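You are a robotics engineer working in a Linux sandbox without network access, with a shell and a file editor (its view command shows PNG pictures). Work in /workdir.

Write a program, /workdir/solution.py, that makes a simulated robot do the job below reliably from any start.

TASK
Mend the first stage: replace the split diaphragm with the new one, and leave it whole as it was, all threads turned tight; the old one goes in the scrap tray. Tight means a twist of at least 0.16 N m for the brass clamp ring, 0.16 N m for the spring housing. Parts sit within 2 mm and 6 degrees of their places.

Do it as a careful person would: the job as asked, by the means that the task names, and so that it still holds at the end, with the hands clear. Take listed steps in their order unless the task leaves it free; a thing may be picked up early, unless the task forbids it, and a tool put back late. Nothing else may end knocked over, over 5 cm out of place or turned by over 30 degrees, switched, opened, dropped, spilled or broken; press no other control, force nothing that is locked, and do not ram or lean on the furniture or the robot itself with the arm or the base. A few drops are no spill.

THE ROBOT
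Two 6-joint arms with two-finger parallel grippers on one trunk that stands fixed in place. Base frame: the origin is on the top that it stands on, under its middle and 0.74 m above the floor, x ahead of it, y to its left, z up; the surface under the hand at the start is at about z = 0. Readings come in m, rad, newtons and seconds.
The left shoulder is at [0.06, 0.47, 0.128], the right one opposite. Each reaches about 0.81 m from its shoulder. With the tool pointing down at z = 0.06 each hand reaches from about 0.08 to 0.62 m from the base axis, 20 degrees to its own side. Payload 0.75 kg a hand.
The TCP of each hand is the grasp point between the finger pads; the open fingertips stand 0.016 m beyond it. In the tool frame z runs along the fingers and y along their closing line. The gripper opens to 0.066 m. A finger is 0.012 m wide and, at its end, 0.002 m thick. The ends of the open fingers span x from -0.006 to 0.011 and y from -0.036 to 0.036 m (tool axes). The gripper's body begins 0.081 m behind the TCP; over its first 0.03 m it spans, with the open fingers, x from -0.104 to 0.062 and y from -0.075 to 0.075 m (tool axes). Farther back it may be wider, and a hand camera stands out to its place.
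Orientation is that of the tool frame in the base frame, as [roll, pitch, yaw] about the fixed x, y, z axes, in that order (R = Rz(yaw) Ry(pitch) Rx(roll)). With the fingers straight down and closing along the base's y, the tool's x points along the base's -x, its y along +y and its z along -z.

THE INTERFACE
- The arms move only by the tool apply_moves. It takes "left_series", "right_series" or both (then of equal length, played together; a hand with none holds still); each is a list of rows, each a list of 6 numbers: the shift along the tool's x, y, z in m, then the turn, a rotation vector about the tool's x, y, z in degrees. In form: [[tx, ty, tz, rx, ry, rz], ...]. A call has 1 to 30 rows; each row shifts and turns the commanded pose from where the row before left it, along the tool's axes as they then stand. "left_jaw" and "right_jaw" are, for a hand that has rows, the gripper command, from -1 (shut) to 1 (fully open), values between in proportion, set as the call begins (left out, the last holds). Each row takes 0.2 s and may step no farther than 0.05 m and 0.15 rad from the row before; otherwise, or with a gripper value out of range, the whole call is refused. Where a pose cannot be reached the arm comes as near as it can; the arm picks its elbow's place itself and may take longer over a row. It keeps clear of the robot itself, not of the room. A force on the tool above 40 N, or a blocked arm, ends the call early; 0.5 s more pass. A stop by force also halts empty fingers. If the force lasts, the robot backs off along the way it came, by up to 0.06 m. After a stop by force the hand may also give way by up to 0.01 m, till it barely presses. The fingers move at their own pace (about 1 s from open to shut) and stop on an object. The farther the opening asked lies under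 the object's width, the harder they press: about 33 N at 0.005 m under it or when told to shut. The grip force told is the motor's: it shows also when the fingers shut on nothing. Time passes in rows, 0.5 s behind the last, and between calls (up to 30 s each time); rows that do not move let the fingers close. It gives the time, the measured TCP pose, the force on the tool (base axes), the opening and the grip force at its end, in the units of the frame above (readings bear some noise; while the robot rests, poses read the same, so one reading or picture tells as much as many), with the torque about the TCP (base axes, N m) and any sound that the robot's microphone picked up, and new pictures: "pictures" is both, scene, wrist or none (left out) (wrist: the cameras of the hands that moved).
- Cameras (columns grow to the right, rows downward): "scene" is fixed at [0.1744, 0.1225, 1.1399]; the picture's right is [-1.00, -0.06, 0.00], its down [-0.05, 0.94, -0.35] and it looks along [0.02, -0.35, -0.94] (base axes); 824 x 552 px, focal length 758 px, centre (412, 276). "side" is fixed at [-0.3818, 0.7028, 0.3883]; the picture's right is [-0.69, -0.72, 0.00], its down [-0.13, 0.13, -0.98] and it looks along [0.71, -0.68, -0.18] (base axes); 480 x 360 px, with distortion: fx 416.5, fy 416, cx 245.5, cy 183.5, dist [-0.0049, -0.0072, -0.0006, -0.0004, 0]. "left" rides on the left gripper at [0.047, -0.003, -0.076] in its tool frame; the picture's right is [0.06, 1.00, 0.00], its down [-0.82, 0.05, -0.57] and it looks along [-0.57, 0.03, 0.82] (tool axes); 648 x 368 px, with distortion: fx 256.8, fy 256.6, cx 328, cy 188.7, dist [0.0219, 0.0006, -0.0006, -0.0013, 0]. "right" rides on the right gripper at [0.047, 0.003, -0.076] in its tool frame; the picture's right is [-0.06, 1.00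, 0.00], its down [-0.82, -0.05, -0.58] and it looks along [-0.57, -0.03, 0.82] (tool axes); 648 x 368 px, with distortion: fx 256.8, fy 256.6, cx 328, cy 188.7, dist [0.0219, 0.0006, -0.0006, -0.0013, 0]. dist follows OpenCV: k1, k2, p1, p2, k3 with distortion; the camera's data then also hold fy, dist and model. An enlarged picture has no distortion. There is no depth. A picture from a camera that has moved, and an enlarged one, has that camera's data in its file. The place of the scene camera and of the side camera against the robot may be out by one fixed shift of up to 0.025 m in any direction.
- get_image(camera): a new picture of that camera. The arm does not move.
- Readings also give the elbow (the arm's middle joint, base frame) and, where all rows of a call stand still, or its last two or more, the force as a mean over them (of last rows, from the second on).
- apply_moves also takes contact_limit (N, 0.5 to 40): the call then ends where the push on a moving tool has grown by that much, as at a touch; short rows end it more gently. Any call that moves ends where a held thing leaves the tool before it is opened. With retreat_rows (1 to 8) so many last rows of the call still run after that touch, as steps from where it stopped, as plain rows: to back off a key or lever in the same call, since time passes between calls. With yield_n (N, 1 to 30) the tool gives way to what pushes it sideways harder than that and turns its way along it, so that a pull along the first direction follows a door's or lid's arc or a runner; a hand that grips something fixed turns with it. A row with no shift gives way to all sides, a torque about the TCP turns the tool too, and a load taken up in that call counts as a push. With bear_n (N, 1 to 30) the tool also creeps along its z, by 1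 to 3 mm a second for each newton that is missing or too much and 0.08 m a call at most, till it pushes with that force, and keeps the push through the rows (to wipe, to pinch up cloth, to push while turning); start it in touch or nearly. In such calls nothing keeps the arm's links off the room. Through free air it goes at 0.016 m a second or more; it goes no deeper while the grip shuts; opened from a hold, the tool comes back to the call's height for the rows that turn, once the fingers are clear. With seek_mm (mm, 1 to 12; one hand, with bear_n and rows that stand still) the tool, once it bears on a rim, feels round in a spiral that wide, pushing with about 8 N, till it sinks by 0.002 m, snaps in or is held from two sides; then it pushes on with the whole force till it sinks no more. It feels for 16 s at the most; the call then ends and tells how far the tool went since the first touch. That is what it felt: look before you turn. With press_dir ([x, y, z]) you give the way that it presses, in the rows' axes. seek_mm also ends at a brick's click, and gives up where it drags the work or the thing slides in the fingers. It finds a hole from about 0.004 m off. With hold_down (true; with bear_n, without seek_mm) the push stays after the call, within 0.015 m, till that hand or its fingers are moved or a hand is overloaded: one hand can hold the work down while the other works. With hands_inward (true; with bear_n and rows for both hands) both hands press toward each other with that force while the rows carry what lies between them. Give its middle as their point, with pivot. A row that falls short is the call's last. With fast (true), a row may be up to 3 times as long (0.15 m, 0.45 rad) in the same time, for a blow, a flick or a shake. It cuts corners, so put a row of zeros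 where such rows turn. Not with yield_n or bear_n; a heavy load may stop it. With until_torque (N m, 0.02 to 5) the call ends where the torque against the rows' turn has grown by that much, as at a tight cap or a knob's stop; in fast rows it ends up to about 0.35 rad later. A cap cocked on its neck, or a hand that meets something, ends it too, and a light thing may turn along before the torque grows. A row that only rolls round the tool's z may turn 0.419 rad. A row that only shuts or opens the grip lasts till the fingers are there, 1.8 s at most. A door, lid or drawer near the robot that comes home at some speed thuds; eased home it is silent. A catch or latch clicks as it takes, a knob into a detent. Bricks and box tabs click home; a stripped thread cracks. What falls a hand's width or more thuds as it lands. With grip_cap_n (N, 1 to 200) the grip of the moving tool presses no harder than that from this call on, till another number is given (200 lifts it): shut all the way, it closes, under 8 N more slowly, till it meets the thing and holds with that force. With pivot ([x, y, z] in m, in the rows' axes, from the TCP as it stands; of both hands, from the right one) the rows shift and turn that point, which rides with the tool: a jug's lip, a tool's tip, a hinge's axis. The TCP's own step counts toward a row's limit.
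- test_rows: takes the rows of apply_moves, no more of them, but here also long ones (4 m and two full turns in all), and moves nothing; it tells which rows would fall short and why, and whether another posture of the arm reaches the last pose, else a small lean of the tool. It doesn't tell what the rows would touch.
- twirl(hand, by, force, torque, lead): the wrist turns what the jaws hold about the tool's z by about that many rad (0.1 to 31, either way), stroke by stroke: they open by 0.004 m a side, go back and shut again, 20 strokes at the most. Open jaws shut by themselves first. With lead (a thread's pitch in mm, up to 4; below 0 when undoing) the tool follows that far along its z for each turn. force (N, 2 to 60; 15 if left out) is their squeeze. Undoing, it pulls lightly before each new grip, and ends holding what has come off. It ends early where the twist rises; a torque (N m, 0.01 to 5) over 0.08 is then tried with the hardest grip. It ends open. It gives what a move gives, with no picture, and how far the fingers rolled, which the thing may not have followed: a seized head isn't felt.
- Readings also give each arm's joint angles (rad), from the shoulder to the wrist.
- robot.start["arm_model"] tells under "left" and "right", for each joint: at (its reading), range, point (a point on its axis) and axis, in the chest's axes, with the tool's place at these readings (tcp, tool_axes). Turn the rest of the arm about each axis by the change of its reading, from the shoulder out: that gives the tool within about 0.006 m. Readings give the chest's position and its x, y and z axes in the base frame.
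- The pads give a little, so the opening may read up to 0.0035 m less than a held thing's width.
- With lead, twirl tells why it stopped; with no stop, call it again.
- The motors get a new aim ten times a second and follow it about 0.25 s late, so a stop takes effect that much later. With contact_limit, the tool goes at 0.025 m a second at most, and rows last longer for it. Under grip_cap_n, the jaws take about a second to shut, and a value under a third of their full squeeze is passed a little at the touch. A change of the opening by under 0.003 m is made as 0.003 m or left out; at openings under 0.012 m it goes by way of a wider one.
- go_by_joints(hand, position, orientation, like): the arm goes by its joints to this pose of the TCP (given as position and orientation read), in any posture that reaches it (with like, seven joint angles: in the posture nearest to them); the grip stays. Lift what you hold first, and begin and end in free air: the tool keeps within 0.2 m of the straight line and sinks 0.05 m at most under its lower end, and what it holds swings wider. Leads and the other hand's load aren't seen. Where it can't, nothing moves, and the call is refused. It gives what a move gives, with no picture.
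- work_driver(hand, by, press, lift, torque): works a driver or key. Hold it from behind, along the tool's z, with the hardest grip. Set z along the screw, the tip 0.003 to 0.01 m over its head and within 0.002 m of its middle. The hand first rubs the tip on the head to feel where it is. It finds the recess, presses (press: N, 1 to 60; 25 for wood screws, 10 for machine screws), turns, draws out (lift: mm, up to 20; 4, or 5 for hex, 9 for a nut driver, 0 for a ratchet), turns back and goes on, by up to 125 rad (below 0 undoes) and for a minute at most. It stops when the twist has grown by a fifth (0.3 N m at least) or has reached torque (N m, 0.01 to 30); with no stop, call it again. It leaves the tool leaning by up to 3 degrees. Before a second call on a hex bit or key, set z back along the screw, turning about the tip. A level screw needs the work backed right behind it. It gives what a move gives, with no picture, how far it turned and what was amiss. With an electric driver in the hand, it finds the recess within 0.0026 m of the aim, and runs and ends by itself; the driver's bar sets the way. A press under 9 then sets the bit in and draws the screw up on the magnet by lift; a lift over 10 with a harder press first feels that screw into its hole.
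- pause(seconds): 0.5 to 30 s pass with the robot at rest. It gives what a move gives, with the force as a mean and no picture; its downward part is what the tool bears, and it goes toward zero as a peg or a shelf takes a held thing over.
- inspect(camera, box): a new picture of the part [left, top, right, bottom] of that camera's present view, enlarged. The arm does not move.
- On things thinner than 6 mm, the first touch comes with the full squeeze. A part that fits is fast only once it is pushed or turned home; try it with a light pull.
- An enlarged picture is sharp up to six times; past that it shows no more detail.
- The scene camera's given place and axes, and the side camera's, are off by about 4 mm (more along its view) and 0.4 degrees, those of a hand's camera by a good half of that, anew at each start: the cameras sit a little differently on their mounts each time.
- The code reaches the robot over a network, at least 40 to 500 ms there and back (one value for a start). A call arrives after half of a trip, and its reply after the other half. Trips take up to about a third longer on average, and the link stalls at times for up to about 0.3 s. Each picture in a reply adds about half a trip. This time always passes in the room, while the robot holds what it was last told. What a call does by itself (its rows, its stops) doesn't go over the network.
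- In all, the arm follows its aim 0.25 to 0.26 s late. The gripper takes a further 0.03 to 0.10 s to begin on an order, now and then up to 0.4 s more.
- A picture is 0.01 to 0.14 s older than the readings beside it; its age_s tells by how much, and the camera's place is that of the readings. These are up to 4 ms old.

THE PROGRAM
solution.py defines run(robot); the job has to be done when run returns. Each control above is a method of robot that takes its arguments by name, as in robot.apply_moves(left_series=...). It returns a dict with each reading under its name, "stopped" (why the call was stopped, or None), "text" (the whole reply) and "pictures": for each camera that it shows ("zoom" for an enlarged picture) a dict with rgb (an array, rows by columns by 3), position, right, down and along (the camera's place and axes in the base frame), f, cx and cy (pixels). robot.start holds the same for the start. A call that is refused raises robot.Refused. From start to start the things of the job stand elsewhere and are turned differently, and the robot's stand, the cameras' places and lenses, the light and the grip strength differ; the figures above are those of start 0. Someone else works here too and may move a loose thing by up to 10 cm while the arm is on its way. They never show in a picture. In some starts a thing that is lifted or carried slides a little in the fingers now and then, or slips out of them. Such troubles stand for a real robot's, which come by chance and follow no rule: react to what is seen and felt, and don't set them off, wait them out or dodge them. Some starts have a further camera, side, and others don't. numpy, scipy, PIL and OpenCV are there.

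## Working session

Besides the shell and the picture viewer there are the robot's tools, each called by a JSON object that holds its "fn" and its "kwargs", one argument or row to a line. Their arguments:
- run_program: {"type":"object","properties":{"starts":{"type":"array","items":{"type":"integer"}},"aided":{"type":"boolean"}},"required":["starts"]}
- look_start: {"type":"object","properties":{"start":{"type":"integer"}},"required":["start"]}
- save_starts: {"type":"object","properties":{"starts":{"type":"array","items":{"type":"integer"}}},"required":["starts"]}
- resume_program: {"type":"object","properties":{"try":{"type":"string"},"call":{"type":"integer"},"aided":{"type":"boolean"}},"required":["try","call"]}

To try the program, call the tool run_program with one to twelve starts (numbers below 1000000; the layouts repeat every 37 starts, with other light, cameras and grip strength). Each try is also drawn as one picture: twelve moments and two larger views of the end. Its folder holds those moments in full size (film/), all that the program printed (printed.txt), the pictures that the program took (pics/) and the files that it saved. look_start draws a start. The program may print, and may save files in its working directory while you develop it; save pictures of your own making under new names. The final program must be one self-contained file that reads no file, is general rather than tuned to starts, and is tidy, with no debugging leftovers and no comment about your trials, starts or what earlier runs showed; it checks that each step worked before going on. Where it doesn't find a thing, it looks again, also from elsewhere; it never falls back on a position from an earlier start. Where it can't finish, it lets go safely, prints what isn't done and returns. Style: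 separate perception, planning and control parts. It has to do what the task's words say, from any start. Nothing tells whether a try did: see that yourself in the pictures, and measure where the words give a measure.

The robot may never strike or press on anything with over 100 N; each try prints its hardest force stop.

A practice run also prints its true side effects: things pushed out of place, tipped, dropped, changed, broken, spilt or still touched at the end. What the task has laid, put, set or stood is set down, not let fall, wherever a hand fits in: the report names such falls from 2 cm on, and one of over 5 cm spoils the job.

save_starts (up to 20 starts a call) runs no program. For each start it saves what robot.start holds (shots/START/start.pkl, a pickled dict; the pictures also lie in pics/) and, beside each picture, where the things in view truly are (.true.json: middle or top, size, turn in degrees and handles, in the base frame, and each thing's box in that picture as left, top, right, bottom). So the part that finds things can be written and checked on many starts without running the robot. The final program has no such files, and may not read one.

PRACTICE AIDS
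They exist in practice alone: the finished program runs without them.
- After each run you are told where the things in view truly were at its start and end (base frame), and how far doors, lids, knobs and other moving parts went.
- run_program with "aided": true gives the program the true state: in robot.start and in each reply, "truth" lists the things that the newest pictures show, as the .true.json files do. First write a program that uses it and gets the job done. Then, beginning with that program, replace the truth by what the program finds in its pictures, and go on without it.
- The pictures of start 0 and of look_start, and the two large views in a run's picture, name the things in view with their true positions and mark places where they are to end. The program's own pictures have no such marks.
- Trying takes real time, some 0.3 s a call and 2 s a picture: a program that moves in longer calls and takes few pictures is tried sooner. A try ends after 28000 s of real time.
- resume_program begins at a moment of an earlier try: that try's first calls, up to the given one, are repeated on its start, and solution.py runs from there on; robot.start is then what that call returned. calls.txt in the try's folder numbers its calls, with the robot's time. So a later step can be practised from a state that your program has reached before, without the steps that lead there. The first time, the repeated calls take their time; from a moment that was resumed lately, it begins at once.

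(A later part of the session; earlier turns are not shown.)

```bash
cd /workdir && cat src/c_plan.py
```

```text
# =============================================================================
# Planning
# =============================================================================

@dataclass(frozen=True)
class Part:
    """A part of the first stage.  Heights are those of its underside over the table."""
    name: str
    shape: Shape
    radius: float
    height: float
    seat: float          # where it sits when all is put together
    entry: float         # where, coming down, it begins to go into or over what is below
    below: float         # the top of what is below it
    width: float         # between the fingers
    hold: float          # fingertips over its underside
    thread: float = 0.0  # how far it goes down on its thread

    @property
    def grip_point(self):
        """Its underside's middle in the tool frame: on the roll axis if it is to be turned."""
        return np.array([0.9 * MM if self.thread else 3.9 * MM, 0.0, FINGERTIP + self.hold])

    @property
    def full_turn(self):
        """The angle between loose and tight."""
        return self.thread / LEAD

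    def outline(self, place, margin=5 * MM):
        return np.vstack([place + ring_points(self.radius + margin, z, 12)[0] for z in (0, self.height)])


def part_in_mm(name, shape, *lengths):
    return Part(name, shape, *(length * MM for length in lengths))


LEAD = 1.5 * MM / (2 * np.pi)  # of both threads, per radian
OLD_DIAPHRAGM = part_in_mm("split diaphragm", DIAPHRAGM_SHAPE, 13, 13, 85, 90, 90, 8, 7.7)
NEW_DIAPHRAGM = replace(OLD_DIAPHRAGM, name="new diaphragm")
THRUST_RING = part_in_mm("thrust ring", THRUST_RING_SHAPE, 12.5, 8, 88, 90, 98, 25, 4.4)
CLAMP_RING = part_in_mm("clamp ring", CLAMP_RING_SHAPE, 19, 18, 82, 94, 98, 38, 3.0, 4.5)
PAD = part_in_mm("spring pad", PAD_SHAPE, 8.5, 18, 94, 100, 100, 10, 10.5)
SPRING = part_in_mm("spring with its guide", SPRING_SHAPE, 10, 36, 102, 112, 112, 18, 4.0)
HOUSING = part_in_mm("spring housing", HOUSING_SHAPE, 24, 71.3, 72.4, 100, 138, 48, 14.0, 6.0)
UPPER_PARTS = [THRUST_RING, CLAMP_RING, PAD, SPRING, HOUSING]
PARKING_ORDER = [SPRING, THRUST_RING, PAD, CLAMP_RING, HOUSING]

# The hand as boxes, each from a height over the fingertips up: height, tool x from, to, half y.
HAND = np.array([(0, -12, 16, 40), (20, -16, 22, 55), (45, -25, 30, 70),
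                 (65, -30, 70, 78), (93, -107, 70, 78)]) * MM
LOOKOUT_X, LOOKOUT_Z = 0.27, 0.26              # the line from which the hand looks down on the table
LOOKOUT_RANGE = (0.18, -0.62), (0.38, -0.10)   # what it can aim at from there


@dataclass
class Obstacle:
    place: np.ndarray
    radius: float
    height: float


def hand_clearance(place, yaw, tip_height, obstacles):
    """The least level distance between the hand over this place and the obstacles."""
    least, axes = 1.0, pointing_down(yaw)
    for obstacle in obstacles:
        x, y, _ = axes.T @ at_height(obstacle.place[:2] - place[:2], 0.0)
        for start, back, front, half in HAND:
            if tip_height + start < obstacle.height + 2 * MM:
                least = min(least, np.hypot(max(back - x, x - front, 0), max(abs(y) - half, 0)) - obstacle.radius)
    return least


def lookouts(near):
    """Poses of the tool (place, lean) for looking round a place, each with the point that it looks at."""
    aims = np.clip(near[:2] + lattice(1.0, 1.0)[:, :2] * [0.11, 0.17], *LOOKOUT_RANGE)
    for x, y in sorted(np.unique(aims, axis=0), key=lambda aim: norm(aim - near[:2])):
        yield np.array([LOOKOUT_X, y, LOOKOUT_Z]), (LOOKOUT_X + 0.03 - x) / 0.3, np.array([x, y, 0.0])


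def within(points, frame, half):
    """Which points lie over a level rectangle; frame is its (x, y, yaw)."""
    local = (points[..., :2] - frame[:2]) @ about_z(frame[2])[:2, :2]
    return np.all(np.abs(local) < half, axis=-1)


class Bench:
    """What is known of the things on the table, and where that leaves room."""

    def __init__(self, shoulder):
        self.shoulder = shoulder[:2]
        self.holder = self.tray = None               # (x, y, yaw)
        self.off_centre = np.zeros(2)                # the body's axis from the middle of the holder's plate
        self.stack = [OLD_DIAPHRAGM] + UPPER_PARTS   # what is on the body, from the bottom up
        self.undone = 0.0                            # how far the uppermost part is turned from tight
        self.places = {}                             # where the other parts were last
        self.spots = {}                              # where they are to stand when off the body

    @property
    def axis(self):
        return self.holder[:2] + self.off_centre

    @property
    def top(self):
        return max([OLD_DIAPHRAGM.below] + [self.height_of(part) + part.height for part in self.stack])

    def height_of(self, part):
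        """Of the underside of a part on the body."""
        return part.seat + (np.clip(LEAD * self.undone, 0.0, part.thread) if part is self.stack[-1] else 0.0)

    def holder_outline(self):
        corners = np.array([[1, 1, 0], [1, -1, 0], [-1, 1, 0], [-1, -1, 0]]) * np.r_[PLATE_HALF + 4 * MM, 0]
        return on_holder(self.holder, np.vstack([corners + PLATE_TOP * UP, ring_points(0.02, self.top, 8)[0]]))

    def standing_places(self, part, middle, reach):
        """A fine grid of the places round a point at which a lost part could stand."""
        points = at_height(middle, 0.0) + lattice(reach, 2 * MM)
        points[within(points, self.tray, TRAY_HALF), 2] = TRAY_FLOOR
        points[within(points, self.holder, PLATE_HALF), 2] = PLATE_TOP
        for thing in self.obstacles(part):
            points = points[np.linalg.norm(points[:, :2] - thing.place[:2], axis=1) > thing.radius + part.radius / 2]
        return points

    def obstacles(self, but):
        """What stands up from the table: the first stage, the robot itself and all loose parts but one."""
        return ([Obstacle(self.holder, 26 * MM, self.top), Obstacle(self.shoulder, 0.105, 0.12),
                 Obstacle(np.zeros(2), 0.09, 0.4)]
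                + [Obstacle(place, part.radius, place[2] + part.height)
                   for part, place in self.places.items() if part is not but])

    def usual_yaw(self, place):
        """The hand's turn at a place.

        The fingers close across the arm, the way in which it moves most exactly, except
        where the hand's body would then reach out to what stands beyond the holder.
        """
        if place[0] > self.holder[0] - 0.035 and abs(place[1] - self.holder[1]) > 0.1:
            return np.copysign(np.pi / 2, place[1] - self.holder[1])
        away = place[:2] - self.shoulder
        return float(np.arctan2(away[1], away[0]))

    def yaws_for(self, part, place):
        """The turns at which the hand has room to take a part from a place, the best first."""
        beyond = [Obstacle(np.array([self.holder[0] + 0.24, y]), 0.1, 0.2) for y in np.arange(-0.6, 0.0, 0.05)]
        obstacles, usual = self.obstacles(part) + beyond, self.usual_yaw(place)
        room = {yaw: min(hand_clearance(place, yaw, place[2] + part.hold, obstacles), 8 * MM)
                for yaw in usual + np.linspace(-2.4, 2.4, 17)}
        return sorted((yaw for yaw in room if room[yaw] > -5 * MM), key=lambda yaw: (-room[yaw], abs(yaw - usual)))

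    def parking_spots(self, part):
        """Spots where a part can stand and be taken again, nearest to the holder first.

        The other parts' spots have to stay within the hand's reach too.
        """
        taken = {other: spot for other, spot in self.spots.items() if other is not part}
        obstacles = (self.obstacles(part) + [Obstacle(spot, other.radius, other.height) for other, spot in taken.items()]
                     + [Obstacle(self.holder, 70 * MM, 0.075), Obstacle(self.holder, norm(PLATE_HALF), PLATE_TOP),
                        Obstacle(self.tray, 66 * MM, TRAY_RIM)])
        grid = [np.array([x, y, 0.0]) for x in np.arange(0.12, 0.30, 0.01) for y in np.arange(-0.28, 0.0, 0.01)]
        grid.sort(key=lambda place: norm(place[:2] - self.holder[:2]))
        for margin, spot in itertools.product((10 * MM, 3 * MM), grid):
            itself = [Obstacle(spot, part.radius, part.height)]
            if (all(norm(spot[:2] - thing.place[:2]) > part.radius + thing.radius + margin for thing in obstacles)
                    and hand_clearance(spot, self.usual_yaw(spot), part.hold - 3 * MM, obstacles) > margin
                    and all(hand_clearance(place, self.usual_yaw(place), other.hold - 3 * MM, itself) > margin
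                            for other, place in taken.items())):
                yield spot
```

```bash
cd /workdir && cat src/d_ctl.py
```

```text
# =============================================================================
# Control
# =============================================================================

ROLL_LIMIT = 2.88
EXACT = (0.35 * MM, 0.35 * MM, 1.0 * MM)


def row_between(pose, goal):
    """The row of apply_moves that leads from one pose (place, axes) to another."""
    shift, twist = pose[1].T @ (goal[0] - pose[0]), turn_vector(pose[1].T @ goal[1])
    return [float(v) for v in np.r_[shift, np.degrees(twist)]]


class Arm:
    """Moves the true tool to wanted poses, in spite of the joints' offsets and friction.

    A joint follows its command only once that lies a certain play ahead of it, so each
    command is the wanted reading plus the joint's sag plus its play on the side to which
    it has to go.  The sag is learnt anew from every move through free air.
    """

    PLAY = np.array([2.5, 15.0, 8.5, 2.5, 5.5, 4.0]) * 1e-3
    LATTICE = np.array(list(itertools.product(np.linspace(-1, 1, 17), repeat=3)))

    def __init__(self, robot):
        self.robot = robot
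        self.chain = Chain(robot.start)
        self.rig = Rig(self.chain, robot.start)
        self._note(robot.start)
        self.command = self.joints.copy()
        self.sag = np.zeros(6)
        self.side = np.zeros(6)
        self.lean = 0.0     # of the tool, about the line along which the fingers close
        self.drag = 5.0     # the upward force that friction alone gives on the way down
        self.gripped = 0.0  # the opening at which the fingers took hold of something

    # ---- readings ----

    def _call(self, control, **arguments):
        try:
            return getattr(self.robot, control)(**arguments)
        except self.robot.Refused as refusal:
            raise Trouble(f"the robot refused a call: {refusal}") from refusal

    def _note(self, reading):
        self.reading = reading
        angles = np.array(reading["right_joint angles"], float)[Chain.MOVING]
        tcp, axes = read_pose(reading)
        halfway = turn(turn_vector(self.chain.forward(angles)[1] @ axes.T) / 2) @ axes
        self.joints = self.chain.inverse(tcp, halfway, angles)

    @property
    def opening(self):
        return self.reading["right_gripper_width"]

    @property
    def push(self):
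        """The upward force on the tool, with the joints' friction in it."""
        return self.reading["right_contact_force"][2]

    @property
    def twist(self):
        """The torque with which the tool turns clockwise, with the wrist's friction in it."""
        return self.reading["right_torque"][2]

    @property
    def roll_angle(self):
        return self.joints[5]

    @property
    def axes(self):
        return self.rig.tool(self.joints)[1]

    def where(self, point=(0.0, 0.0, 0.0)):
        """The place of a point that rides with the tool."""
        tcp, axes = self.rig.tool(self.joints)
        return tcp + axes @ point

    @property
    def tilt(self):
        """The tool's turn out of the upright, about the base's x and y."""
        return turn_vector(self.axes @ pointing_down(self.yaw).T)[:2]

    def in_tool(self, place):
        return self.axes.T @ (place - self.where())

    @property
    def yaw(self):
        ahead, rough = -self.axes[:, 0], self.joints[0] - self.joints[5]
        return rough + (np.arctan2(ahead[1], ahead[0]) - rough + np.pi) % (2 * np.pi) - np.pi

    # ---- pictures ----

    def look(self, points=None):
        """A picture of the hand camera; given points, enlarged so that it just shows them."""
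        if points is None:
            picture = self._call("get_image", camera="right")["pictures"]["right"]
        else:
            picture = self._call("inspect", camera="right", box=self._box(points))["pictures"]["zoom"]
        view = View(picture, self.rig, self.joints, self.opening + (3 * MM if self.gripped else 0.0))
        self.joints = view.joints
        return view

    def _box(self, points):
        whole = self.rig.whole_view
        whole.joints = self.joints
        whole.place()
        size = np.array(whole.rgb.shape[1::-1], float)
        pixels = np.clip(whole.project(points), 0, size)
        low, high = pixels.min(axis=0), pixels.max(axis=0)
        half = size / 2 * np.clip(((high - low + 16) / size).max(), 1 / 6, 0.98)
        middle = np.clip((low + high) / 2, half, size - half)
        return [float(v) for v in np.r_[middle - half, middle + half]]

    # ---- commands ----

    def _apply(self, rows, command, **options):
        """One call of the robot, whose rows lead to this command; returns why it was stopped, or None."""
        self._note(self._call("apply_moves", right_series=rows, **options))
        stopped = self.reading["stopped"] or ("out of reach" if "out of reach" in self.reading["text"] else None)
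        self.command = self.joints.copy() if stopped else command
        if stopped and self.gripped:
            self._note(self._call("apply_moves", right_series=[[0.0] * 6]))
        if self.opening < self.gripped - 4 * MM:
            self.gripped = 0.0
            raise Trouble("it slipped out of the fingers")
        return stopped

    def _send(self, commands, opening=None, **options):
        """Play joint commands as rows."""
        if opening is not None:
            options["right_jaw"] = float(np.clip(2 * opening / FULL_OPENING - 1, -1, 1))
            self.gripped = 0.0
        rows = []
        for last, command in zip([self.command] + commands, commands):
            if norm(command[:5] - last[:5]) < 1e-9:
                rows.append([0.0] * 5 + [float(np.degrees(command[5] - last[5]))])
            else:
                rows.append(row_between(self.chain.forward(last), self.chain.forward(command)))
        for first in range(0, len(rows), 30):
            stopped = self._apply(rows[first:first + 30], commands[first:first + 30][-1], **options)
            if stopped:
                raise Trouble(f"the arm stopped: {stopped}")

    def _learn(self, before, pushed):
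        """After a free move: a joint that was pushed along trails by just its play."""
        lag = self.command - self.joints - self.sag
        moved = pushed & ((self.joints - before) * self.side > 0.0015)
        self.sag += lag - np.where(moved, self.side * self.PLAY, np.clip(lag, -self.PLAY, self.PLAY))
        self.drag += np.clip(self.push - self.drag, -0.1, 1.0)

    def _follow(self, path, free=True, rest=1, **options):
        """Take the joints through these readings."""
        commands, command, held, pushed = [], self.command.copy(), self.joints.copy(), np.zeros(6, bool)
        before = held
        for wanted in path:
            step = wanted - held
            goes = np.abs(step) > np.where(np.sign(step) == self.side, 1e-6, 0.1 * self.PLAY)
            before = np.where(goes & (np.sign(step) != self.side), held, before)
            self.side = np.where(goes, np.sign(step), self.side)
            held = np.where(goes, wanted, held)
            command = np.where(goes, wanted + self.sag + self.side * self.PLAY, command)
            commands.append(command)
            pushed |= goes
        self._send(commands + [command] * rest, **options)
        if free:
            self._learn(before, pushed)

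    def travel(self, places, yaw=None, lean=None, point=(0.0, 0.0, 0.0), pace=0.04, **options):
        """Take a point of the tool along straight lines through the places."""
        yaw = self.yaw if yaw is None else yaw
        self.lean = self.lean if lean is None else lean
        path, joints = [], self.joints
        if abs(yaw - self.yaw) > 0.5:
            goal = np.clip(joints[5] + self.yaw - yaw, -ROLL_LIMIT, ROLL_LIMIT)
            count = int(abs(goal - joints[5]) / 0.38) + 1
            path = [np.r_[joints[:5], roll] for roll in np.linspace(joints[5], goal, count + 1)[1:]]
            joints = path[-1]
        place, axes = self.rig.tool(joints)
        place, last_axes = place + axes @ point, pointing_down(yaw, self.lean)
        for goal in np.atleast_2d(places):
            twist = turn_vector(last_axes @ axes.T)
            count = int(max(norm(goal - place) / pace, norm(twist) / 0.09)) + 1
            shares = np.cumsum([0.5] + [1.0] * (count - 1) + [0.5]) / count if count > 1 else [1.0]
            for share in shares:
                between = turn(share * twist) @ axes
                joints = self.rig.joints_for(place + share * (goal - place) - between @ point, between, joints)
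                path.append(joints)
            place, axes = goal, last_axes
        self._follow(path, **options)

    def step(self, place, point, leeway=EXACT, free=True, **options):
        """A short, exact move: the plain shift that, by the joints' play, ends nearest.

        The leeway tells, along each of the tool's axes, how large a miss is all right.
        """
        scale = np.zeros((5, 6))
        scale[:3, :3], scale[3:, 3:5] = self.axes.T / np.array(leeway)[:, None], np.eye(2) / 0.025
        effect = scale @ self.chain.jacobian(self.joints + self.rig.offsets, point)
        glide = np.linalg.inv(self.chain.jacobian(self.command))[:, :3]
        lag = np.clip(self.command - self.joints - self.sag, -self.PLAY, self.PLAY)
        shift = straight = place - self.where(point)
        wanted = scale @ np.r_[straight, turn_vector(pointing_down(self.yaw, self.lean) @ self.axes.T)]
        reversal = (0.25 * self.PLAY * np.linalg.norm(effect, axis=0)) ** 2
        for size in (8 * MM, 2.5 * MM, 0.6 * MM):
            shifts = shift + size * self.LATTICE
            ahead = lag + shifts @ glide.T
            moves = ahead - np.clip(ahead, -self.PLAY, self.PLAY)
            costs = (np.sum((moves @ effect.T - wanted) ** 2, axis=1) + (moves * self.side < 0) @ reversal
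                     + np.sum((shifts - straight) ** 2, axis=1) / (10 * MM) ** 2)
            shift, move = shifts[costs.argmin()], moves[costs.argmin()]
        before = self.joints
        self.side = np.where(move != 0, np.sign(move), self.side)
        self.shift(shift, **options)
        if free:
            self._learn(before, move != 0)

    def shift(self, shift, **options):
        """Shift the command as it is, without turning it."""
        position, axes = self.chain.forward(self.command)
        count = int(norm(shift) / (3 * MM)) + 1
        commands = [self.chain.inverse(position + shift * (k + 1) / count, axes, self.command) for k in range(count)]
        self._send(commands + commands[-1:], **options)

    def is_at(self, place, point, leeway):
        return bool(np.all(np.abs(self.in_tool(place) - point) < leeway))

    def approach(self, place, point, leeway=EXACT, **options):
        """Come down on a place in ever shorter steps; tells whether it got within the leeway."""
        for height in (10 * MM, 5 * MM, 2 * MM):
            if self.where(point)[2] - place[2] > height + 2 * MM:
                self.step(place + height * UP, point, **options)
        for _ in range(4):
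            if self.is_at(place, point, leeway):
                return True
            self.step(place, point, leeway, **options)
        return self.is_at(place, point, leeway)

    def press(self, place, point, leeway=EXACT, firmly=False):
        """Go down along the upright through a place until the tool bears on something.

        Returns False if it has passed the place's height without that.
        """
        stalls, stride = 0, 2 * MM
        while self.where(point)[2] > place[2]:
            before = self.where(point)[2]
            self.step(at_height(place, before - stride), point, leeway, free=False)
            sunk = (before - self.where(point)[2]) / stride
            stalls = stalls + 1 if sunk < 0.25 else 0
            if self.push - self.drag > (14 if firmly else 9 if sunk > 0.6 else 3.5) or stalls == 3:
                return True
        return False

    def lift(self, height, pace=0.015, **options):
        """Straight up, with the tool turned as it is."""
        tcp, axes = self.rig.tool(self.joints)
        count = int(abs(height) / pace) + 1
        path = [self.rig.joints_for(tcp + height * (k + 1) / count * UP, axes, self.joints) for k in range(count)]
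        self._follow(path, **options)

    def roll(self, angle, rise=0.0, pace=0.38, **options):
        """Turn the tool about its own axis, and let it rise meanwhile; tells whether it was stopped."""
        count = int(abs(angle) / pace) + 1
        row = [0.0, 0.0, float(-rise / count), 0.0, 0.0, float(np.degrees(angle / count))]
        position, axes = self.chain.forward(self.command)
        command = self.chain.inverse(position - rise * axes[:, 2], axes, self.command)
        command[5] += angle
        return bool(self._apply([row] * count, command, **options))

    def relax(self, rows=1, **options):
        """Put the command amid each joint's play, so that the tool presses on nothing."""
        self._send([self.joints + self.sag] * rows, **options)

    def can_reach(self, tcp, yaw):
        """Ask the robot whether the tool can come down on this place."""
        poses, joints = [self.chain.forward(self.command)], self.joints
        try:
            for height in (0.12, 0.06, 0.0):
                joints = self.rig.joints_for(tcp + height * UP, pointing_down(yaw), joints)
                poses.append(self.chain.forward(joints))
            rows = [row_between(first, second) for first, second in zip(poses, poses[1:])]
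            return "fall short" not in self._call("test_rows", right_series=rows)["text"]
        except Trouble:
            return False

    def set_jaws(self, opening, **options):
        self._send([self.command], opening=opening, **options)

    def shut(self, width):
        """Close the fingers on something of about this width."""
        if self.reading["right_grasp_force"] < 10:
            self.set_jaws(0.0)
        if abs(self.opening - width) > 3 * MM:
            raise Trouble("the fingers did not close on it as they should")
        self.gripped = self.opening
```

```bash
cd /workdir && sed -n 1,330p src/e_job.py
```

```text
# =============================================================================
# The job
# =============================================================================

TRIES = 4                 # for each step
SURE = 0.45               # share of a part's edges that have to be seen
TWIST = 0.35              # N m beyond the wrist's friction: the thread is then at its stop
WRIST_STIFFNESS = 10.0    # N m / rad
TCP = np.zeros(3)
LOOSELY = (2 * MM, 2 * MM, 1 * MM)


class Job:
    def __init__(self, robot):
        self.arm = Arm(robot)
        self.bench = Bench(self.arm.chain.points[0])
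        self.held = self.point = None   # the part in the hand, and its underside's middle in the tool frame

    # ---- looking for things ----

    def look_round(self, near, reach=None):
        """Pictures of the table round a place, each with the point that it is aimed at."""
        for place, lean, aim in lookouts(near):
            self.go_over(place, TCP, 0.0, lean=lean)
            yield self.arm.look(aim + lattice(reach, reach) * [0.6, 1.0, 1.0] if reach else None), aim

    def survey(self):
        """Find the holder and the tray, learn the arm's errors on the way and choose where to park the parts."""
        arm, bench, rig = self.arm, self.bench, self.arm.rig
        rig.errors = np.zeros(13)
        for view, aim in self.look_round(np.r_[bench.shoulder + [0.19, 0.14], 0.0]):
            bench.holder = spot_plate(view, aim, 0.2)
            if bench.holder is not None:
                break
        else:
            raise Trouble("the first stage is not to be seen")
        bench.holder, _ = calibrate(rig, bench.holder, [view], spans=(0.08, 0.05, 0.03, 0.015))
        views = [arm.look(bench.holder_outline())]
        bench.holder, share = calibrate(rig, bench.holder, views)
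        for yaw, back, height in ((-1.7, 0.10, 0.2), (1.7, 0.04, 0.2), (0.0, 0.025, 0.175)):
            if share < 0.35:
                raise Trouble("the pictures of the holder do not agree")
            arm.travel(at_height(bench.holder, height) - back * about_z(yaw)[:, 0], yaw, 0.0)
            views.append(arm.look(bench.holder_outline()))
            bench.holder, share = calibrate(rig, bench.holder, views, spans=(0.06, 0.03, 0.015, 0.008))
        arm.travel([at_height(bench.holder[:2] + [-0.03, 0.05], 0.185), [0.21, bench.holder[1] + 0.2, 0.17]], 0.0, 0.3)
        fingers = arm.look(arm.where() + np.array([[10, -40, 16], [-4, 40, 16]]) * MM @ arm.axes.T)
        bench.holder, share = calibrate(rig, bench.holder, views, fingers, spans=(0.03, 0.015, 0.008))
        if share < 0.7:
            raise Trouble("the pictures of the holder do not agree")
        self.find_tray()
        for part in PARKING_ORDER:
            self.choose_spot(part)

    def find_tray(self):
        bench = self.bench
        for view, aim in self.look_round(bench.holder + [0.0, 0.2, 0.0] if bench.tray is None else bench.tray):
            tray = spot_tray(view, aim, 0.15)
            if tray is not None:
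                bench.tray = tray
                bench.spots[OLD_DIAPHRAGM] = at_height(tray, TRAY_FLOOR) - [0.01, 0.0, 0.0]
                return
        raise Trouble("the scrap tray is not to be seen")

    def check_holder(self):
        """Make sure of the holder's place from over it; if it has gone, find it before starting anew."""
        bench = self.bench
        holder, count = follow_holder(self.arm.look(bench.holder_outline()), bench.holder)
        if count >= 25:
            bench.holder = holder
            return
        for view, aim in self.look_round(bench.holder):
            holder = spot_plate(view, aim, 0.15)
            if holder is not None:
                bench.holder = follow_holder(view, holder)[0]
                break
        raise Trouble("the holder was not where it had been")

    def search(self, part):
        """Places at which a loose part seems to stand, beginning with where it was last."""
        arm, bench = self.arm, self.bench
        last = bench.places.get(part)
        if last is not None:
            yield last
        for view, aim in self.look_round(bench.holder - [0.0, 0.17, 0.0] if last is None else last, 0.13):
            if part is NEW_DIAPHRAGM:
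                guesses = [spot_blue_disc(view, at_height(aim, z), 0.15) for z in (BOARD_TOP, 0.0)]
            else:
                guesses = spot_standing(view, part.shape, bench.standing_places(part, aim, 0.13))
            for guess in guesses:
                if guess is not None:
                    found = fit_shape(arm.look(part.outline(guess)), part.shape, guess)
                    if found.share > SURE:
                        yield found.place

    def choose_spot(self, part):
        bench = self.bench
        for spot in bench.parking_spots(part):
            if self.arm.can_reach(spot + (FINGERTIP + part.hold) * UP, bench.usual_yaw(spot)):
                bench.spots[part] = spot
                return
        raise Trouble(f"there is no room to put the {part.name} down")

    # ---- measuring from close by ----

    def sight(self, part, place, **doubts):
        """The part as it is seen near a place, or None."""
        found = fit_shape(self.arm.look(part.outline(place)), part.shape, place, **doubts)
        return found if found.share > SURE else None

    def sight_on_body(self, part, **doubts):
        bench = self.bench
        self.check_holder()
        others = [(BODY_SHAPE, at_height(bench.axis, 0.0))]
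        others += [(other.shape, at_height(bench.axis, other.seat)) for other in bench.stack[:-1]]
        place = at_height(bench.axis, bench.height_of(part))
        return (self.sight(part, place, others=others, **doubts)
                or self.sight(part, place + 5 * MM * UP, others=others, doubt=2.5 * MM, sway=0.15))

    def sight_in_hand(self):
        """See how the part hangs in the fingers; returns the hand's lean that would set it upright."""
        arm = self.arm
        for lower in (-1.5 * MM, 6 * MM):
            found = self.sight(self.held, arm.where(self.point) - lower * UP, doubt=2.5 * MM, sway=0.06, tilt=arm.tilt)
            if found:
                self.point = arm.in_tool(found.place)
                slant = (found.tilt - arm.tilt) @ arm.axes[:2, 1]
                return -slant if abs(slant) > 0.035 else 0.0
        raise Trouble("it is not to be seen between the fingers")

    def locate(self, part):
        """Bring the open hand over a part, wherever that is, and return its exact place."""
        arm, bench = self.arm, self.bench
        if part in bench.stack:
            self.hover(part, at_height(bench.axis, bench.top - part.height + 3 * MM), bench.usual_yaw(bench.axis))
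            found = self.sight_on_body(part)
            if found:
                height = bench.height_of(part)
                return found.place if found.place[2] > height + 1.5 * MM else at_height(found.place, height)
            bench.stack.remove(part)
            bench.places[part] = at_height(bench.axis, 0.0)
        for place in self.search(part):
            grip = place + (FINGERTIP + part.hold) * UP
            yaw = next((yaw for yaw in bench.yaws_for(part, place) if arm.can_reach(grip, yaw)), None)
            if yaw is not None:
                self.hover(part, place, yaw)
                found = self.sight(part, place, reach=8 * MM)
                if found:
                    bench.places[part] = found.place
                    bench.spots.setdefault(part, found.place)
                    return found.place
        raise Trouble("it is nowhere to be found standing within reach")

    # ---- handling ----

    def go_over(self, place, point, yaw, **options):
        """Carry a point of the tool high over everything, then down to the place."""
        arm = self.arm
        high = (self.bench.top if self.held else HOUSING_TOP) + 20 * MM + max(FINGERTIP - point[2], 0.0)
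        now = arm.where(point)
        if norm(now[:2] - place[:2]) < 0.03 and abs(yaw - arm.yaw) < 0.3:
            return arm.travel(place, yaw, point=point, **options)
        if now[2] < high - 5 * MM:
            arm.travel(at_height(now, high), point=point, rest=0)
        arm.travel([at_height(place, max(high, place[2])), place], yaw, point=point, **options)

    def hover(self, part, place, yaw):
        """Open fingers just over a part."""
        tips = np.r_[part.grip_point[:2], FINGERTIP]
        self.go_over(place + (part.height + 12 * MM) * UP, tips, yaw, lean=0.0, opening=FULL_OPENING)

    def grip(self, part, place, again=False):
        """Close the fingers on a part; again tells that they are round it already."""
        arm = self.arm
        leeway = np.array((0.7, 1.2, 1.5) if again else (0.6, 0.6, 1.0) if part.thread else (1.2, 0.8, 1.0)) * MM
        for attempt in range(3):
            if attempt or not again:
                arm.travel(place + 8 * MM * UP, point=part.grip_point, pace=0.02, opening=part.width + 14 * MM)
            if arm.approach(place, part.grip_point, leeway):
                break
        else:
            raise Trouble("the hand does not come to rest where it should")
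        point = arm.in_tool(place) * [1.0, 0.0, 1.0]
        if part.thread:
            arm.relax(opening=0.0)
        arm.shut(part.width)
        self.held, self.point = part, point

    def let_go(self):
        """Leave the part where it is, and the open fingers over it."""
        arm, part = self.arm, self.held
        arm.relax()
        arm.set_jaws(part.width + 14 * MM)
        self.held = None
        arm.lift(part.height - part.hold + 12 * MM)
        arm.set_jaws(FULL_OPENING)

    def pick(self, part):
        arm, bench = self.arm, self.bench
        self.grip(part, self.locate(part))
        on_body = part in bench.stack
        if on_body and part.thread:
            self.unscrew()
        if on_body:
            bench.stack.remove(part)
            bench.undone = 0.0
        bench.places.pop(part, None)
        start = arm.where(self.point)
        arm.lift(12 * MM, pace=0.004)
        if on_body:
            arm.travel(at_height(start, part.below + 15 * MM), point=self.point, pace=0.015)

    def set_down(self, place):
        arm, bench, part = self.arm, self.bench, self.held
        self.go_over(place + 25 * MM * UP, self.point, bench.usual_yaw(place), lean=0.0)
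        arm.travel(place + 5 * MM * UP, lean=self.sight_in_hand(), point=self.point, pace=0.01)
        touches = arm.press(arm.where(self.point) - 12 * MM * UP, self.point, LOOSELY)
        if not touches or arm.where(self.point)[2] > place[2] + 3 * MM:
            bench.spots.pop(part, None)
            raise Trouble("it does not come to stand where it was to")
        bench.places[part] = arm.where(self.point)
        self.let_go()
        if not self.sight(part, bench.places[part]):
            raise Trouble("it has not stayed where it was put")

    def park(self):
        if self.held not in self.bench.spots:
            self.find_tray()
            self.choose_spot(self.held)
        self.set_down(self.bench.spots[self.held])

    # ---- the threads ----

    def turn_part(self, angle, **options):
        """Turn the held part along its thread; tells whether the twist has stopped it."""
        before = self.arm.roll_angle
        stopped = self.arm.roll(angle, -LEAD * angle, **options)
        self.bench.undone -= self.arm.roll_angle - before
        return stopped

    def regrip(self, roll_angle):
        """Let go of the threaded part, turn the wrist back and take the part anew."""
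        arm, part = self.arm, self.held
        place = at_height(arm.where(self.point), self.bench.height_of(part))
        arm.relax(opening=part.width + 12 * MM)
        self.held = None
        arm.roll(roll_angle - arm.roll_angle)
        if norm(arm.tilt) > 0.018:
            arm.travel([place + 7 * MM * UP, place + 4 * MM * UP], lean=0.0, point=part.grip_point)
        found = self.sight(part, place, reach=3 * MM) or self.sight(part, place, doubt=2 * MM)
        if not found:
            raise Trouble("it is not to be seen on its thread")
        self.grip(part, found.place, again=True)

    def comes_off(self):
        """Try the held part with a light pull."""
        arm = self.arm
        before = arm.where(self.point)[2]
        arm.lift(3 * MM, free=False, rest=2)
        if arm.where(self.point)[2] - before > 2.4 * MM:
            return True
        arm.lift(before - arm.where(self.point)[2], free=False)
        return False

    def unscrew(self):
        self.turn_part(-0.3, pace=0.06)
        for _ in range(9):
            self.turn_part(-ROLL_LIMIT - self.arm.roll_angle, until_torque=0.3)
            if self.bench.undone > self.held.full_turn + 0.3 and self.comes_off():
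                return
            self.regrip(ROLL_LIMIT)
        raise Trouble("it does not come off its thread")

    def screw(self):
        """Run the part down its thread, more slowly near the end, and tighten it."""
        arm, bench = self.arm, self.bench
        bench.undone, idle = self.held.full_turn, []
        for _ in range(24):
            if arm.roll_angle > ROLL_LIMIT - 0.1:
                self.regrip(-ROLL_LIMIT)
            pace = 0.2 if bench.undone > 8.0 else 0.1
            stopped = self.turn_part(min(ROLL_LIMIT - arm.roll_angle, 29 * pace), pace=pace, until_torque=0.15)
            friction = np.median(idle) if idle else 0.1
            if (stopped or arm.twist > friction + 0.12) and self.tighten(friction):
                if bench.undone > 3.0:
                    raise Trouble("it sticks on its thread")
                bench.undone = 0.0
                return
            if bench.undone < -10.0:
                break
            idle += [] if stopped else [arm.twist]
        bench.undone = self.held.full_turn
        raise Trouble("it does not get tight")

    def tighten(self, friction):
        """Turn on in small steps up to the thread's stop; returns False if the twist does not keep up."""
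        arm, twist = self.arm, 0.0
        for count in range(30):
            if arm.roll_angle > ROLL_LIMIT:
                self.regrip(0.0)
            self.turn_part((TWIST + 0.2 - np.clip(twist, 0.0, TWIST)) / WRIST_STIFFNESS)
            twist = arm.twist - friction
            if twist > TWIST or (count > 4 and twist < 0.05):
                break
        return twist > TWIST

    # ---- putting a part in ----

    def lower_in(self):
        """Lower the held part into its place; if it catches, press more firmly, then try a little aside."""
        arm, bench, part = self.arm, self.bench, self.held
        for aside in (0.0, -0.8 * MM, 0.8 * MM):
            self.go_over(at_height(bench.axis, part.below + 20 * MM), self.point, bench.usual_yaw(bench.axis), lean=0.0)
            self.check_holder()
            lean = self.sight_in_hand()
            if part.thread and (lean or abs(self.point[0] - part.grip_point[0]) > 2 * MM):
                self.park()
                raise Trouble("it had slid in the fingers")
            aim = bench.axis - aside * arm.axes[:2, 0]
            if lean or part.below > part.entry + 10 * MM:
                arm.travel([at_height(aim, part.below + 15 * MM), at_height(aim, part.entry + 15 * MM)],
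                           lean=lean, point=self.point, pace=0.02)
            arm.approach(at_height(aim, part.entry + 3 * MM), self.point, np.array([0.45, 0.45, 2.5]) * MM)
            for firmly in (False, True):
                arm.press(at_height(aim, part.seat - 3 * MM), self.point, firmly=firmly)
                if arm.where(self.point)[2] < part.seat + part.thread + 1.5 * MM:
                    return
            arm.lift(part.below + 5 * MM - arm.where(self.point)[2], pace=0.006)
```

```bash
cd /workdir && sed -n 330,460p src/e_job.py; cat src/z_dev.py; cat e20.py; cat t17.py
```

```text
            arm.lift(part.below + 5 * MM - arm.where(self.point)[2], pace=0.006)
        raise Trouble("it does not go down to its seat")

    def centre(self):
        """Bring the held part, just clear of its seat, onto the body's axis."""
        arm = self.arm
        place = at_height(self.bench.axis, arm.where(self.point)[2] + 0.6 * MM)
        arm.approach(place, self.point, np.array([0.5, 0.5, 1.0]) * MM)

    def seated(self, part):
        """How far a part that sits level on its seat is off the body's axis."""
        found = self.sight_on_body(part, doubt=1.5 * MM, sway=0.05)
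        if not found or abs(found.place[2] - part.seat) > 1.6 * MM or norm(found.tilt) > 0.07:
            raise Trouble("it does not sit as it should")
        return found.place[:2] - self.bench.axis

    # ---- the steps ----

    def take_off(self, part):
        if not self.held:
            self.pick(part)
        self.park()

    def scrap(self, part):
        bench = self.bench
        if not self.held:
            self.pick(part)
        self.find_tray()
        self.park()
        self.find_tray()
        if not within(bench.places[part], bench.tray, TRAY_HALF - part.radius):
            raise Trouble("it is not in the tray")

    def put_on(self, part):
        bench = self.bench
        if not self.held:
            self.pick(part)
        self.lower_in()
        bench.stack.append(part)
        self.screw() if part.thread else self.centre()
        self.let_go()
        offset = self.seated(part)
        for _ in range(0 if part.thread else 2):
            if norm(offset) > 1.1 * MM:
                self.grip(part, at_height(bench.axis + offset, part.seat))
                self.centre()
                self.let_go()
                offset = self.seated(part)
        if norm(offset) > 1.9 * MM:
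            raise Trouble("it sits off the middle")

    def steps(self):
        """What is to be done, in its order: (words, action)."""
        return ([("find the first stage and the scrap tray", self.survey)]
                + [(f"take off the {part.name}", partial(self.take_off, part)) for part in UPPER_PARTS[::-1]]
                + [("put the split diaphragm in the scrap tray", partial(self.scrap, OLD_DIAPHRAGM))]
                + [(f"fit the {part.name}", partial(self.put_on, part)) for part in [NEW_DIAPHRAGM] + UPPER_PARTS])

    # ---- when something goes wrong ----

    def attempt(self, words, action):
        """Do one step, trying anew from wherever a trouble has left things; tells whether it worked."""
        for _ in range(TRIES):
            try:
                action()
                return True
            except Trouble as trouble:
                print(f"Trying to {words}: {trouble}.")
                with suppress(Trouble):
                    self.recover()
        return False

    def recover(self):
        """Free the hand and raise it.  It keeps hold of a part that it carries."""
        arm, bench, part = self.arm, self.bench, self.held
        if part and part not in bench.stack and not arm.gripped:
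            if arm.opening > 3 * MM:
                return self.put_away()
            if norm(arm.where()[:2] - bench.axis) < 20 * MM:
                bench.stack.append(part)
                bench.undone = part.full_turn
            else:
                bench.places[part] = at_height(arm.where(self.point), 0.0)
            self.held = None
        if self.held in bench.stack or not self.held:
            self.held = None
            arm.relax(opening=arm.opening + 14 * MM)
        self.rise()

    def rise(self):
        arm = self.arm
        arm.relax()
        arm.lift(max(self.bench.top + 0.05 - arm.where()[2], 0.01))

    def put_away(self):
        """Feel the way down to a free spot with a part that may hang anyhow, and leave it there."""
        arm, bench, part = self.arm, self.bench, self.held
        self.rise()
        if part not in bench.spots:
            self.choose_spot(part)
        spot, longest = bench.spots[part], part.grip_point + part.height * UP
        self.go_over(spot + 10 * MM * UP, longest, bench.usual_yaw(spot), lean=0.0)
        arm.press(spot + 2 * MM * UP, np.r_[longest[:2], FINGERTIP], LOOSELY)
        bench.places[part] = spot
        self.let_go()

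    def withdraw(self):
        """End with the hand empty and clear of everything."""
        with suppress(Trouble):
            if self.held:
                self.put_away()
            self.rise()
            self.arm.lift(0.06)


def run(robot):
    job = Job(robot)
    steps = job.steps()
    while steps and job.attempt(*steps[0]):
        steps.pop(0)
    job.withdraw()
    print("Not done: " + "; ".join(words for words, _ in steps) + "." if steps else "The first stage is mended.")


import pickle, contextlib, traceback, base64, zlib, sys, io
np.set_printoptions(precision=3, suppress=True, linewidth=200)
STATE=None
PARTS={p.name:p for p in [OLD_DIAPHRAGM,NEW_DIAPHRAGM]+UPPER_PARTS}
NAMES={'split diaphragm':['split diaphragm'],'new diaphragm':['new diaphragm'],'thrust ring':['white thrust ring'],'clamp ring':['brass clamp ring'],'spring pad':['black spring pad'],'spring with its guide':['main spring','red spring guide'],'spring housing':['spring housing']}
def chain_names():
    f=sys._getframe(2); out=[]
    while f:
        n=f.f_code.co_name
        if n in('main','go_on','run','attempt'): break
        if not n.startswith(('_','<')) and n not in('g','shift','wrapped','turn_part'): out.append(n)
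        f=f.f_back
    return '.'.join(out[::-1][-3:])
class Log:
    def __init__(self, robot):
        self._r=robot; self.start=robot.start; self.Refused=robot.Refused; self.log=[('start',{},self._strip(robot.start))]; self.n=0; self.truth={}; self._tr(robot.start); self.job=None; self.pending=None; self.fits=[]
    def _tr(self,r):
        for t in r.get('truth',[]) or []:
            o=self.truth.get(t['name']); self.truth[t['name']]=t
            if o and 'centre' in t and t['name'] not in sum(NAMES.values(),[]) and (norm(np.array(o['centre'])-t['centre'])>0.0025 or abs(o.get('yaw',0)-t.get('yaw',0))>3): print(f"!! #{self.n} MOVED {t['name']} {o['centre']} {o.get('yaw')} -> {t['centre']} {t.get('yaw')}")
    def _strip(self,r):
        d={k:v for k,v in r.items() if k!='pictures'}
        d['pictures']={c:{k:v for k,v in p.items() if k!='rgb'} for c,p in (r.get('pictures') or {}).items()}
        return d
    def __getattr__(self,name):
        f=getattr(self._r,name)
        def g(**k):
            r=f(**k); self.n+=1; self._tr(r)
            d=self._strip(r); d['by']=chain_names()
            if self.job is not None: d['rig']=self.job.arm.rig.errors.copy()
            self.log.append((name,k,d))
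            for c,p in (r.get('pictures') or {}).items(): cv2.imwrite(f'c{self.n:03d}_{c}.png',p['rgb'][:,:,::-1])
            if name=='apply_moves' and self.job is not None:
                a=self.job.arm; a._note(r); tell(self.job,d['by'])
            return r
        return g
    def save(self): pickle.dump(self.log,open('log.pkl','wb')); pickle.dump(self.fits,open('fits.pkl','wb'))
def extra(r):
    return ' | '.join(l for l in r['text'].split('\n') if not l.startswith(('left_','right_','chest','time_s','right joints','truth')))[:300]
def tell(job,tag):
    a=job.arm; r=a.reading; rv=np.degrees(turn_vector(a.axes@pointing_down(a.yaw).T)); point=job.point if job.held else (0,0,FINGERTIP)
    print(f"#{a.robot.n} {tag} t={r['time_s']:.0f} {'p' if job.held else 'tips'}={(a.where(point)*1e3).round(1)} tilt={rv[:2].round(1)} j6={a.joints[5]:.2f} F={[round(f) for f in r['right_contact_force']]} Tz={r['right_torque'][2]} w={r['right_gripper_width']*1e3:.1f} {extra(r)}")
def truth_of(r,names):
    now={t['name']:t for t in r.log[-1][2].get('truth',[])}
    return ' ; '.join(f"{n.split()[0]} {[round(v*1e3) for v in now[n]['centre'][:2]+now[n]['foot_top_z'][:1]]} y{now[n]['yaw']:.0f} t{now[n]['tilt']}" for n in names if n in now)
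LOG=None
def spy(name,show):
    f=globals()[name]
    def wrapped(*a,**k):
        out=f(*a,**k); show(out,*a,**k); return out
    globals()[name]=wrapped
def show_fit(f,view,shape,guess,**k):
    fr=sys._getframe(2); part=None
    while fr and part is None: part=fr.f_locals.get('part'); fr=fr.f_back
    by=chain_names()
    LOG.fits.append(dict(n=LOG.n,part=part.name,by=by,guess=guess,k={a:b for a,b in k.items() if a!='others'},place=f.place,tilt=f.tilt,share=f.share,holder=LOG.job.bench.holder,stack=[p.name for p in LOG.job.bench.stack]))
    print(f"  #{LOG.n} fit {by} {part.name[:12]} d={((f.place-guess)*1e3).round(1)} at {(f.place*1e3).round(1)} tilt={np.degrees(f.tilt).round(1)} share={f.share:.2f} | {truth_of(LOG,NAMES[part.name]+['first stage body'])}")
spy('fit_shape',show_fit)
spy('follow_holder',lambda o,*a,**k: print(f'  #{LOG.n} holder {(o[0][:2]*1e3).round(1)} {o[0][2]:.3f} n={o[1]}'))
spy('calibrate',lambda o,rig,*a,**k: print(f'  #{LOG.n} calibrate {(o[0][:2]*1e3).round(1)} share={o[1]:.2f} {(rig.errors*1e3).round(1)}'))
spy('spot_rectangle',lambda o,*a,**k: print(f'  #{LOG.n} rectangle {o[0]} {o[1]:.2f} | '+truth_of(LOG,['scrap tray','first stage body'])))
spy('spot_blue_disc',lambda o,*a,**k: print(f'  #{LOG.n} blue {o}'))
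class Pk(pickle.Pickler):
    def persistent_id(self,o): return o.name if isinstance(o,Part) else None
class Un(pickle.Unpickler):
    def persistent_load(self,n): return PARTS[n]
def MARK(job,what,**k):
    a=job.arm; r=a.robot
    d=dict(job={n:v for n,v in vars(job).items() if n not in('arm','bench')},bench=vars(job.bench),arm={n:v for n,v in vars(a).items() if n not in('robot','chain','rig')},errors=a.rig.errors,start=r.log[0][2],n=r.n,stage=job.stage,what=what,k=k,truth=r.truth)
    d['arm']['reading']=r._strip(a.reading)
    with open(f'state_{r.n:03d}.pkl','wb') as f: Pk(f).dump(d)
    print(f'== mark {r.n} {what} stage {job.stage}')
def restore(r):
    d=Un(io.BytesIO(zlib.decompress(base64.b64decode(STATE)))).load()
    s=dict(d['start']); s['pictures']={'right':dict(s['pictures']['right'],rgb=np.zeros((368,648,3),np.uint8))}
    r.start=s; r.log=[('start',{},d['start'])]+[('old',{},{})]*d['n']; r.n=d['n']; r.truth=d['truth']
    job=Job(r); vars(job).update(d['job']); vars(job.bench).update(d['bench']); vars(job.arm).update(d['arm']); job.arm.rig.errors=d['errors']; r.job=job
    return job,d
def go_on(job,first,last=99):
    for i,(words,action) in enumerate(job.steps()):
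        if first<=i<=last:
            job.stage=i; MARK(job,'stage')
            if not job.attempt(words,action): print('GAVE UP',words); MARK(job,'gaveup'); break
    else: print('ALL DONE')
    job.withdraw(); job.arm.robot.get_image(camera='scene')
_recover=Job.recover
def recover(job):
    MARK(job,'trouble'); _recover(job)
Job.recover=recover
spy('spot_standing',lambda o,*a,**k: print(f'  #{LOG.n} standing {[(p*1e3).round().tolist() for p in o]}'))
def run(robot):
    global LOG
    with open('out.txt','w',buffering=1) as f, contextlib.redirect_stdout(f):
        r=LOG=Log(robot)
        try: main(r)
        except Exception:
            traceback.print_exc(file=f)
            with contextlib.suppress(Exception): MARK(r.job,'failed'); r.get_image(camera='right'); print([t for t in r.log[-1][2].get('truth',[]) if t['name'] in sum(NAMES.values(),[])])
        finally: r.save()
def main(r):
    job=Job(r); r.job=job; go_on(job,0)
from off import *
L=load('023_start0'); ch=Chain(L[0][2]); rng=np.random.default_rng(0); bad=0; H=[]
for k in range(150):
    b=Bench(ch.points[0]); a=rng.normal(0,0.045); R=about_z(a)[:2,:2]; f=lambda p: R@(np.array(p)-b.shoulder)+b.shoulder
    b.holder=np.r_[f([rng.uniform(.26,.295),rng.uniform(-.352,-.295)]),1.57]; b.tray=np.r_[f([rng.uniform(.295,.355),rng.uniform(-.15,-.095)]),0]
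    b.spots[OLD_DIAPHRAGM]=at_height(b.tray,0.004)-[0.01,0,0]
    def ok(s):
        s=R.T@(s[:2]-b.shoulder)+b.shoulder
        return not(s[0]<0.16 and s[1]>-0.14) and not(s[0]<0.19 and s[1]>-0.08) and s[1]<-0.01
    for part in PARKING_ORDER:
        s=next((s for s in b.parking_spots(part) if ok(s)),None)
        if s is None: bad+=1; print('no room',part.name,b.holder,b.tray,a)
        else: b.spots[part]=s
    H.append(b.spots.get(HOUSING,np.zeros(3)))
print(bad,np.percentile(H,[5,50,95],axis=0))
```

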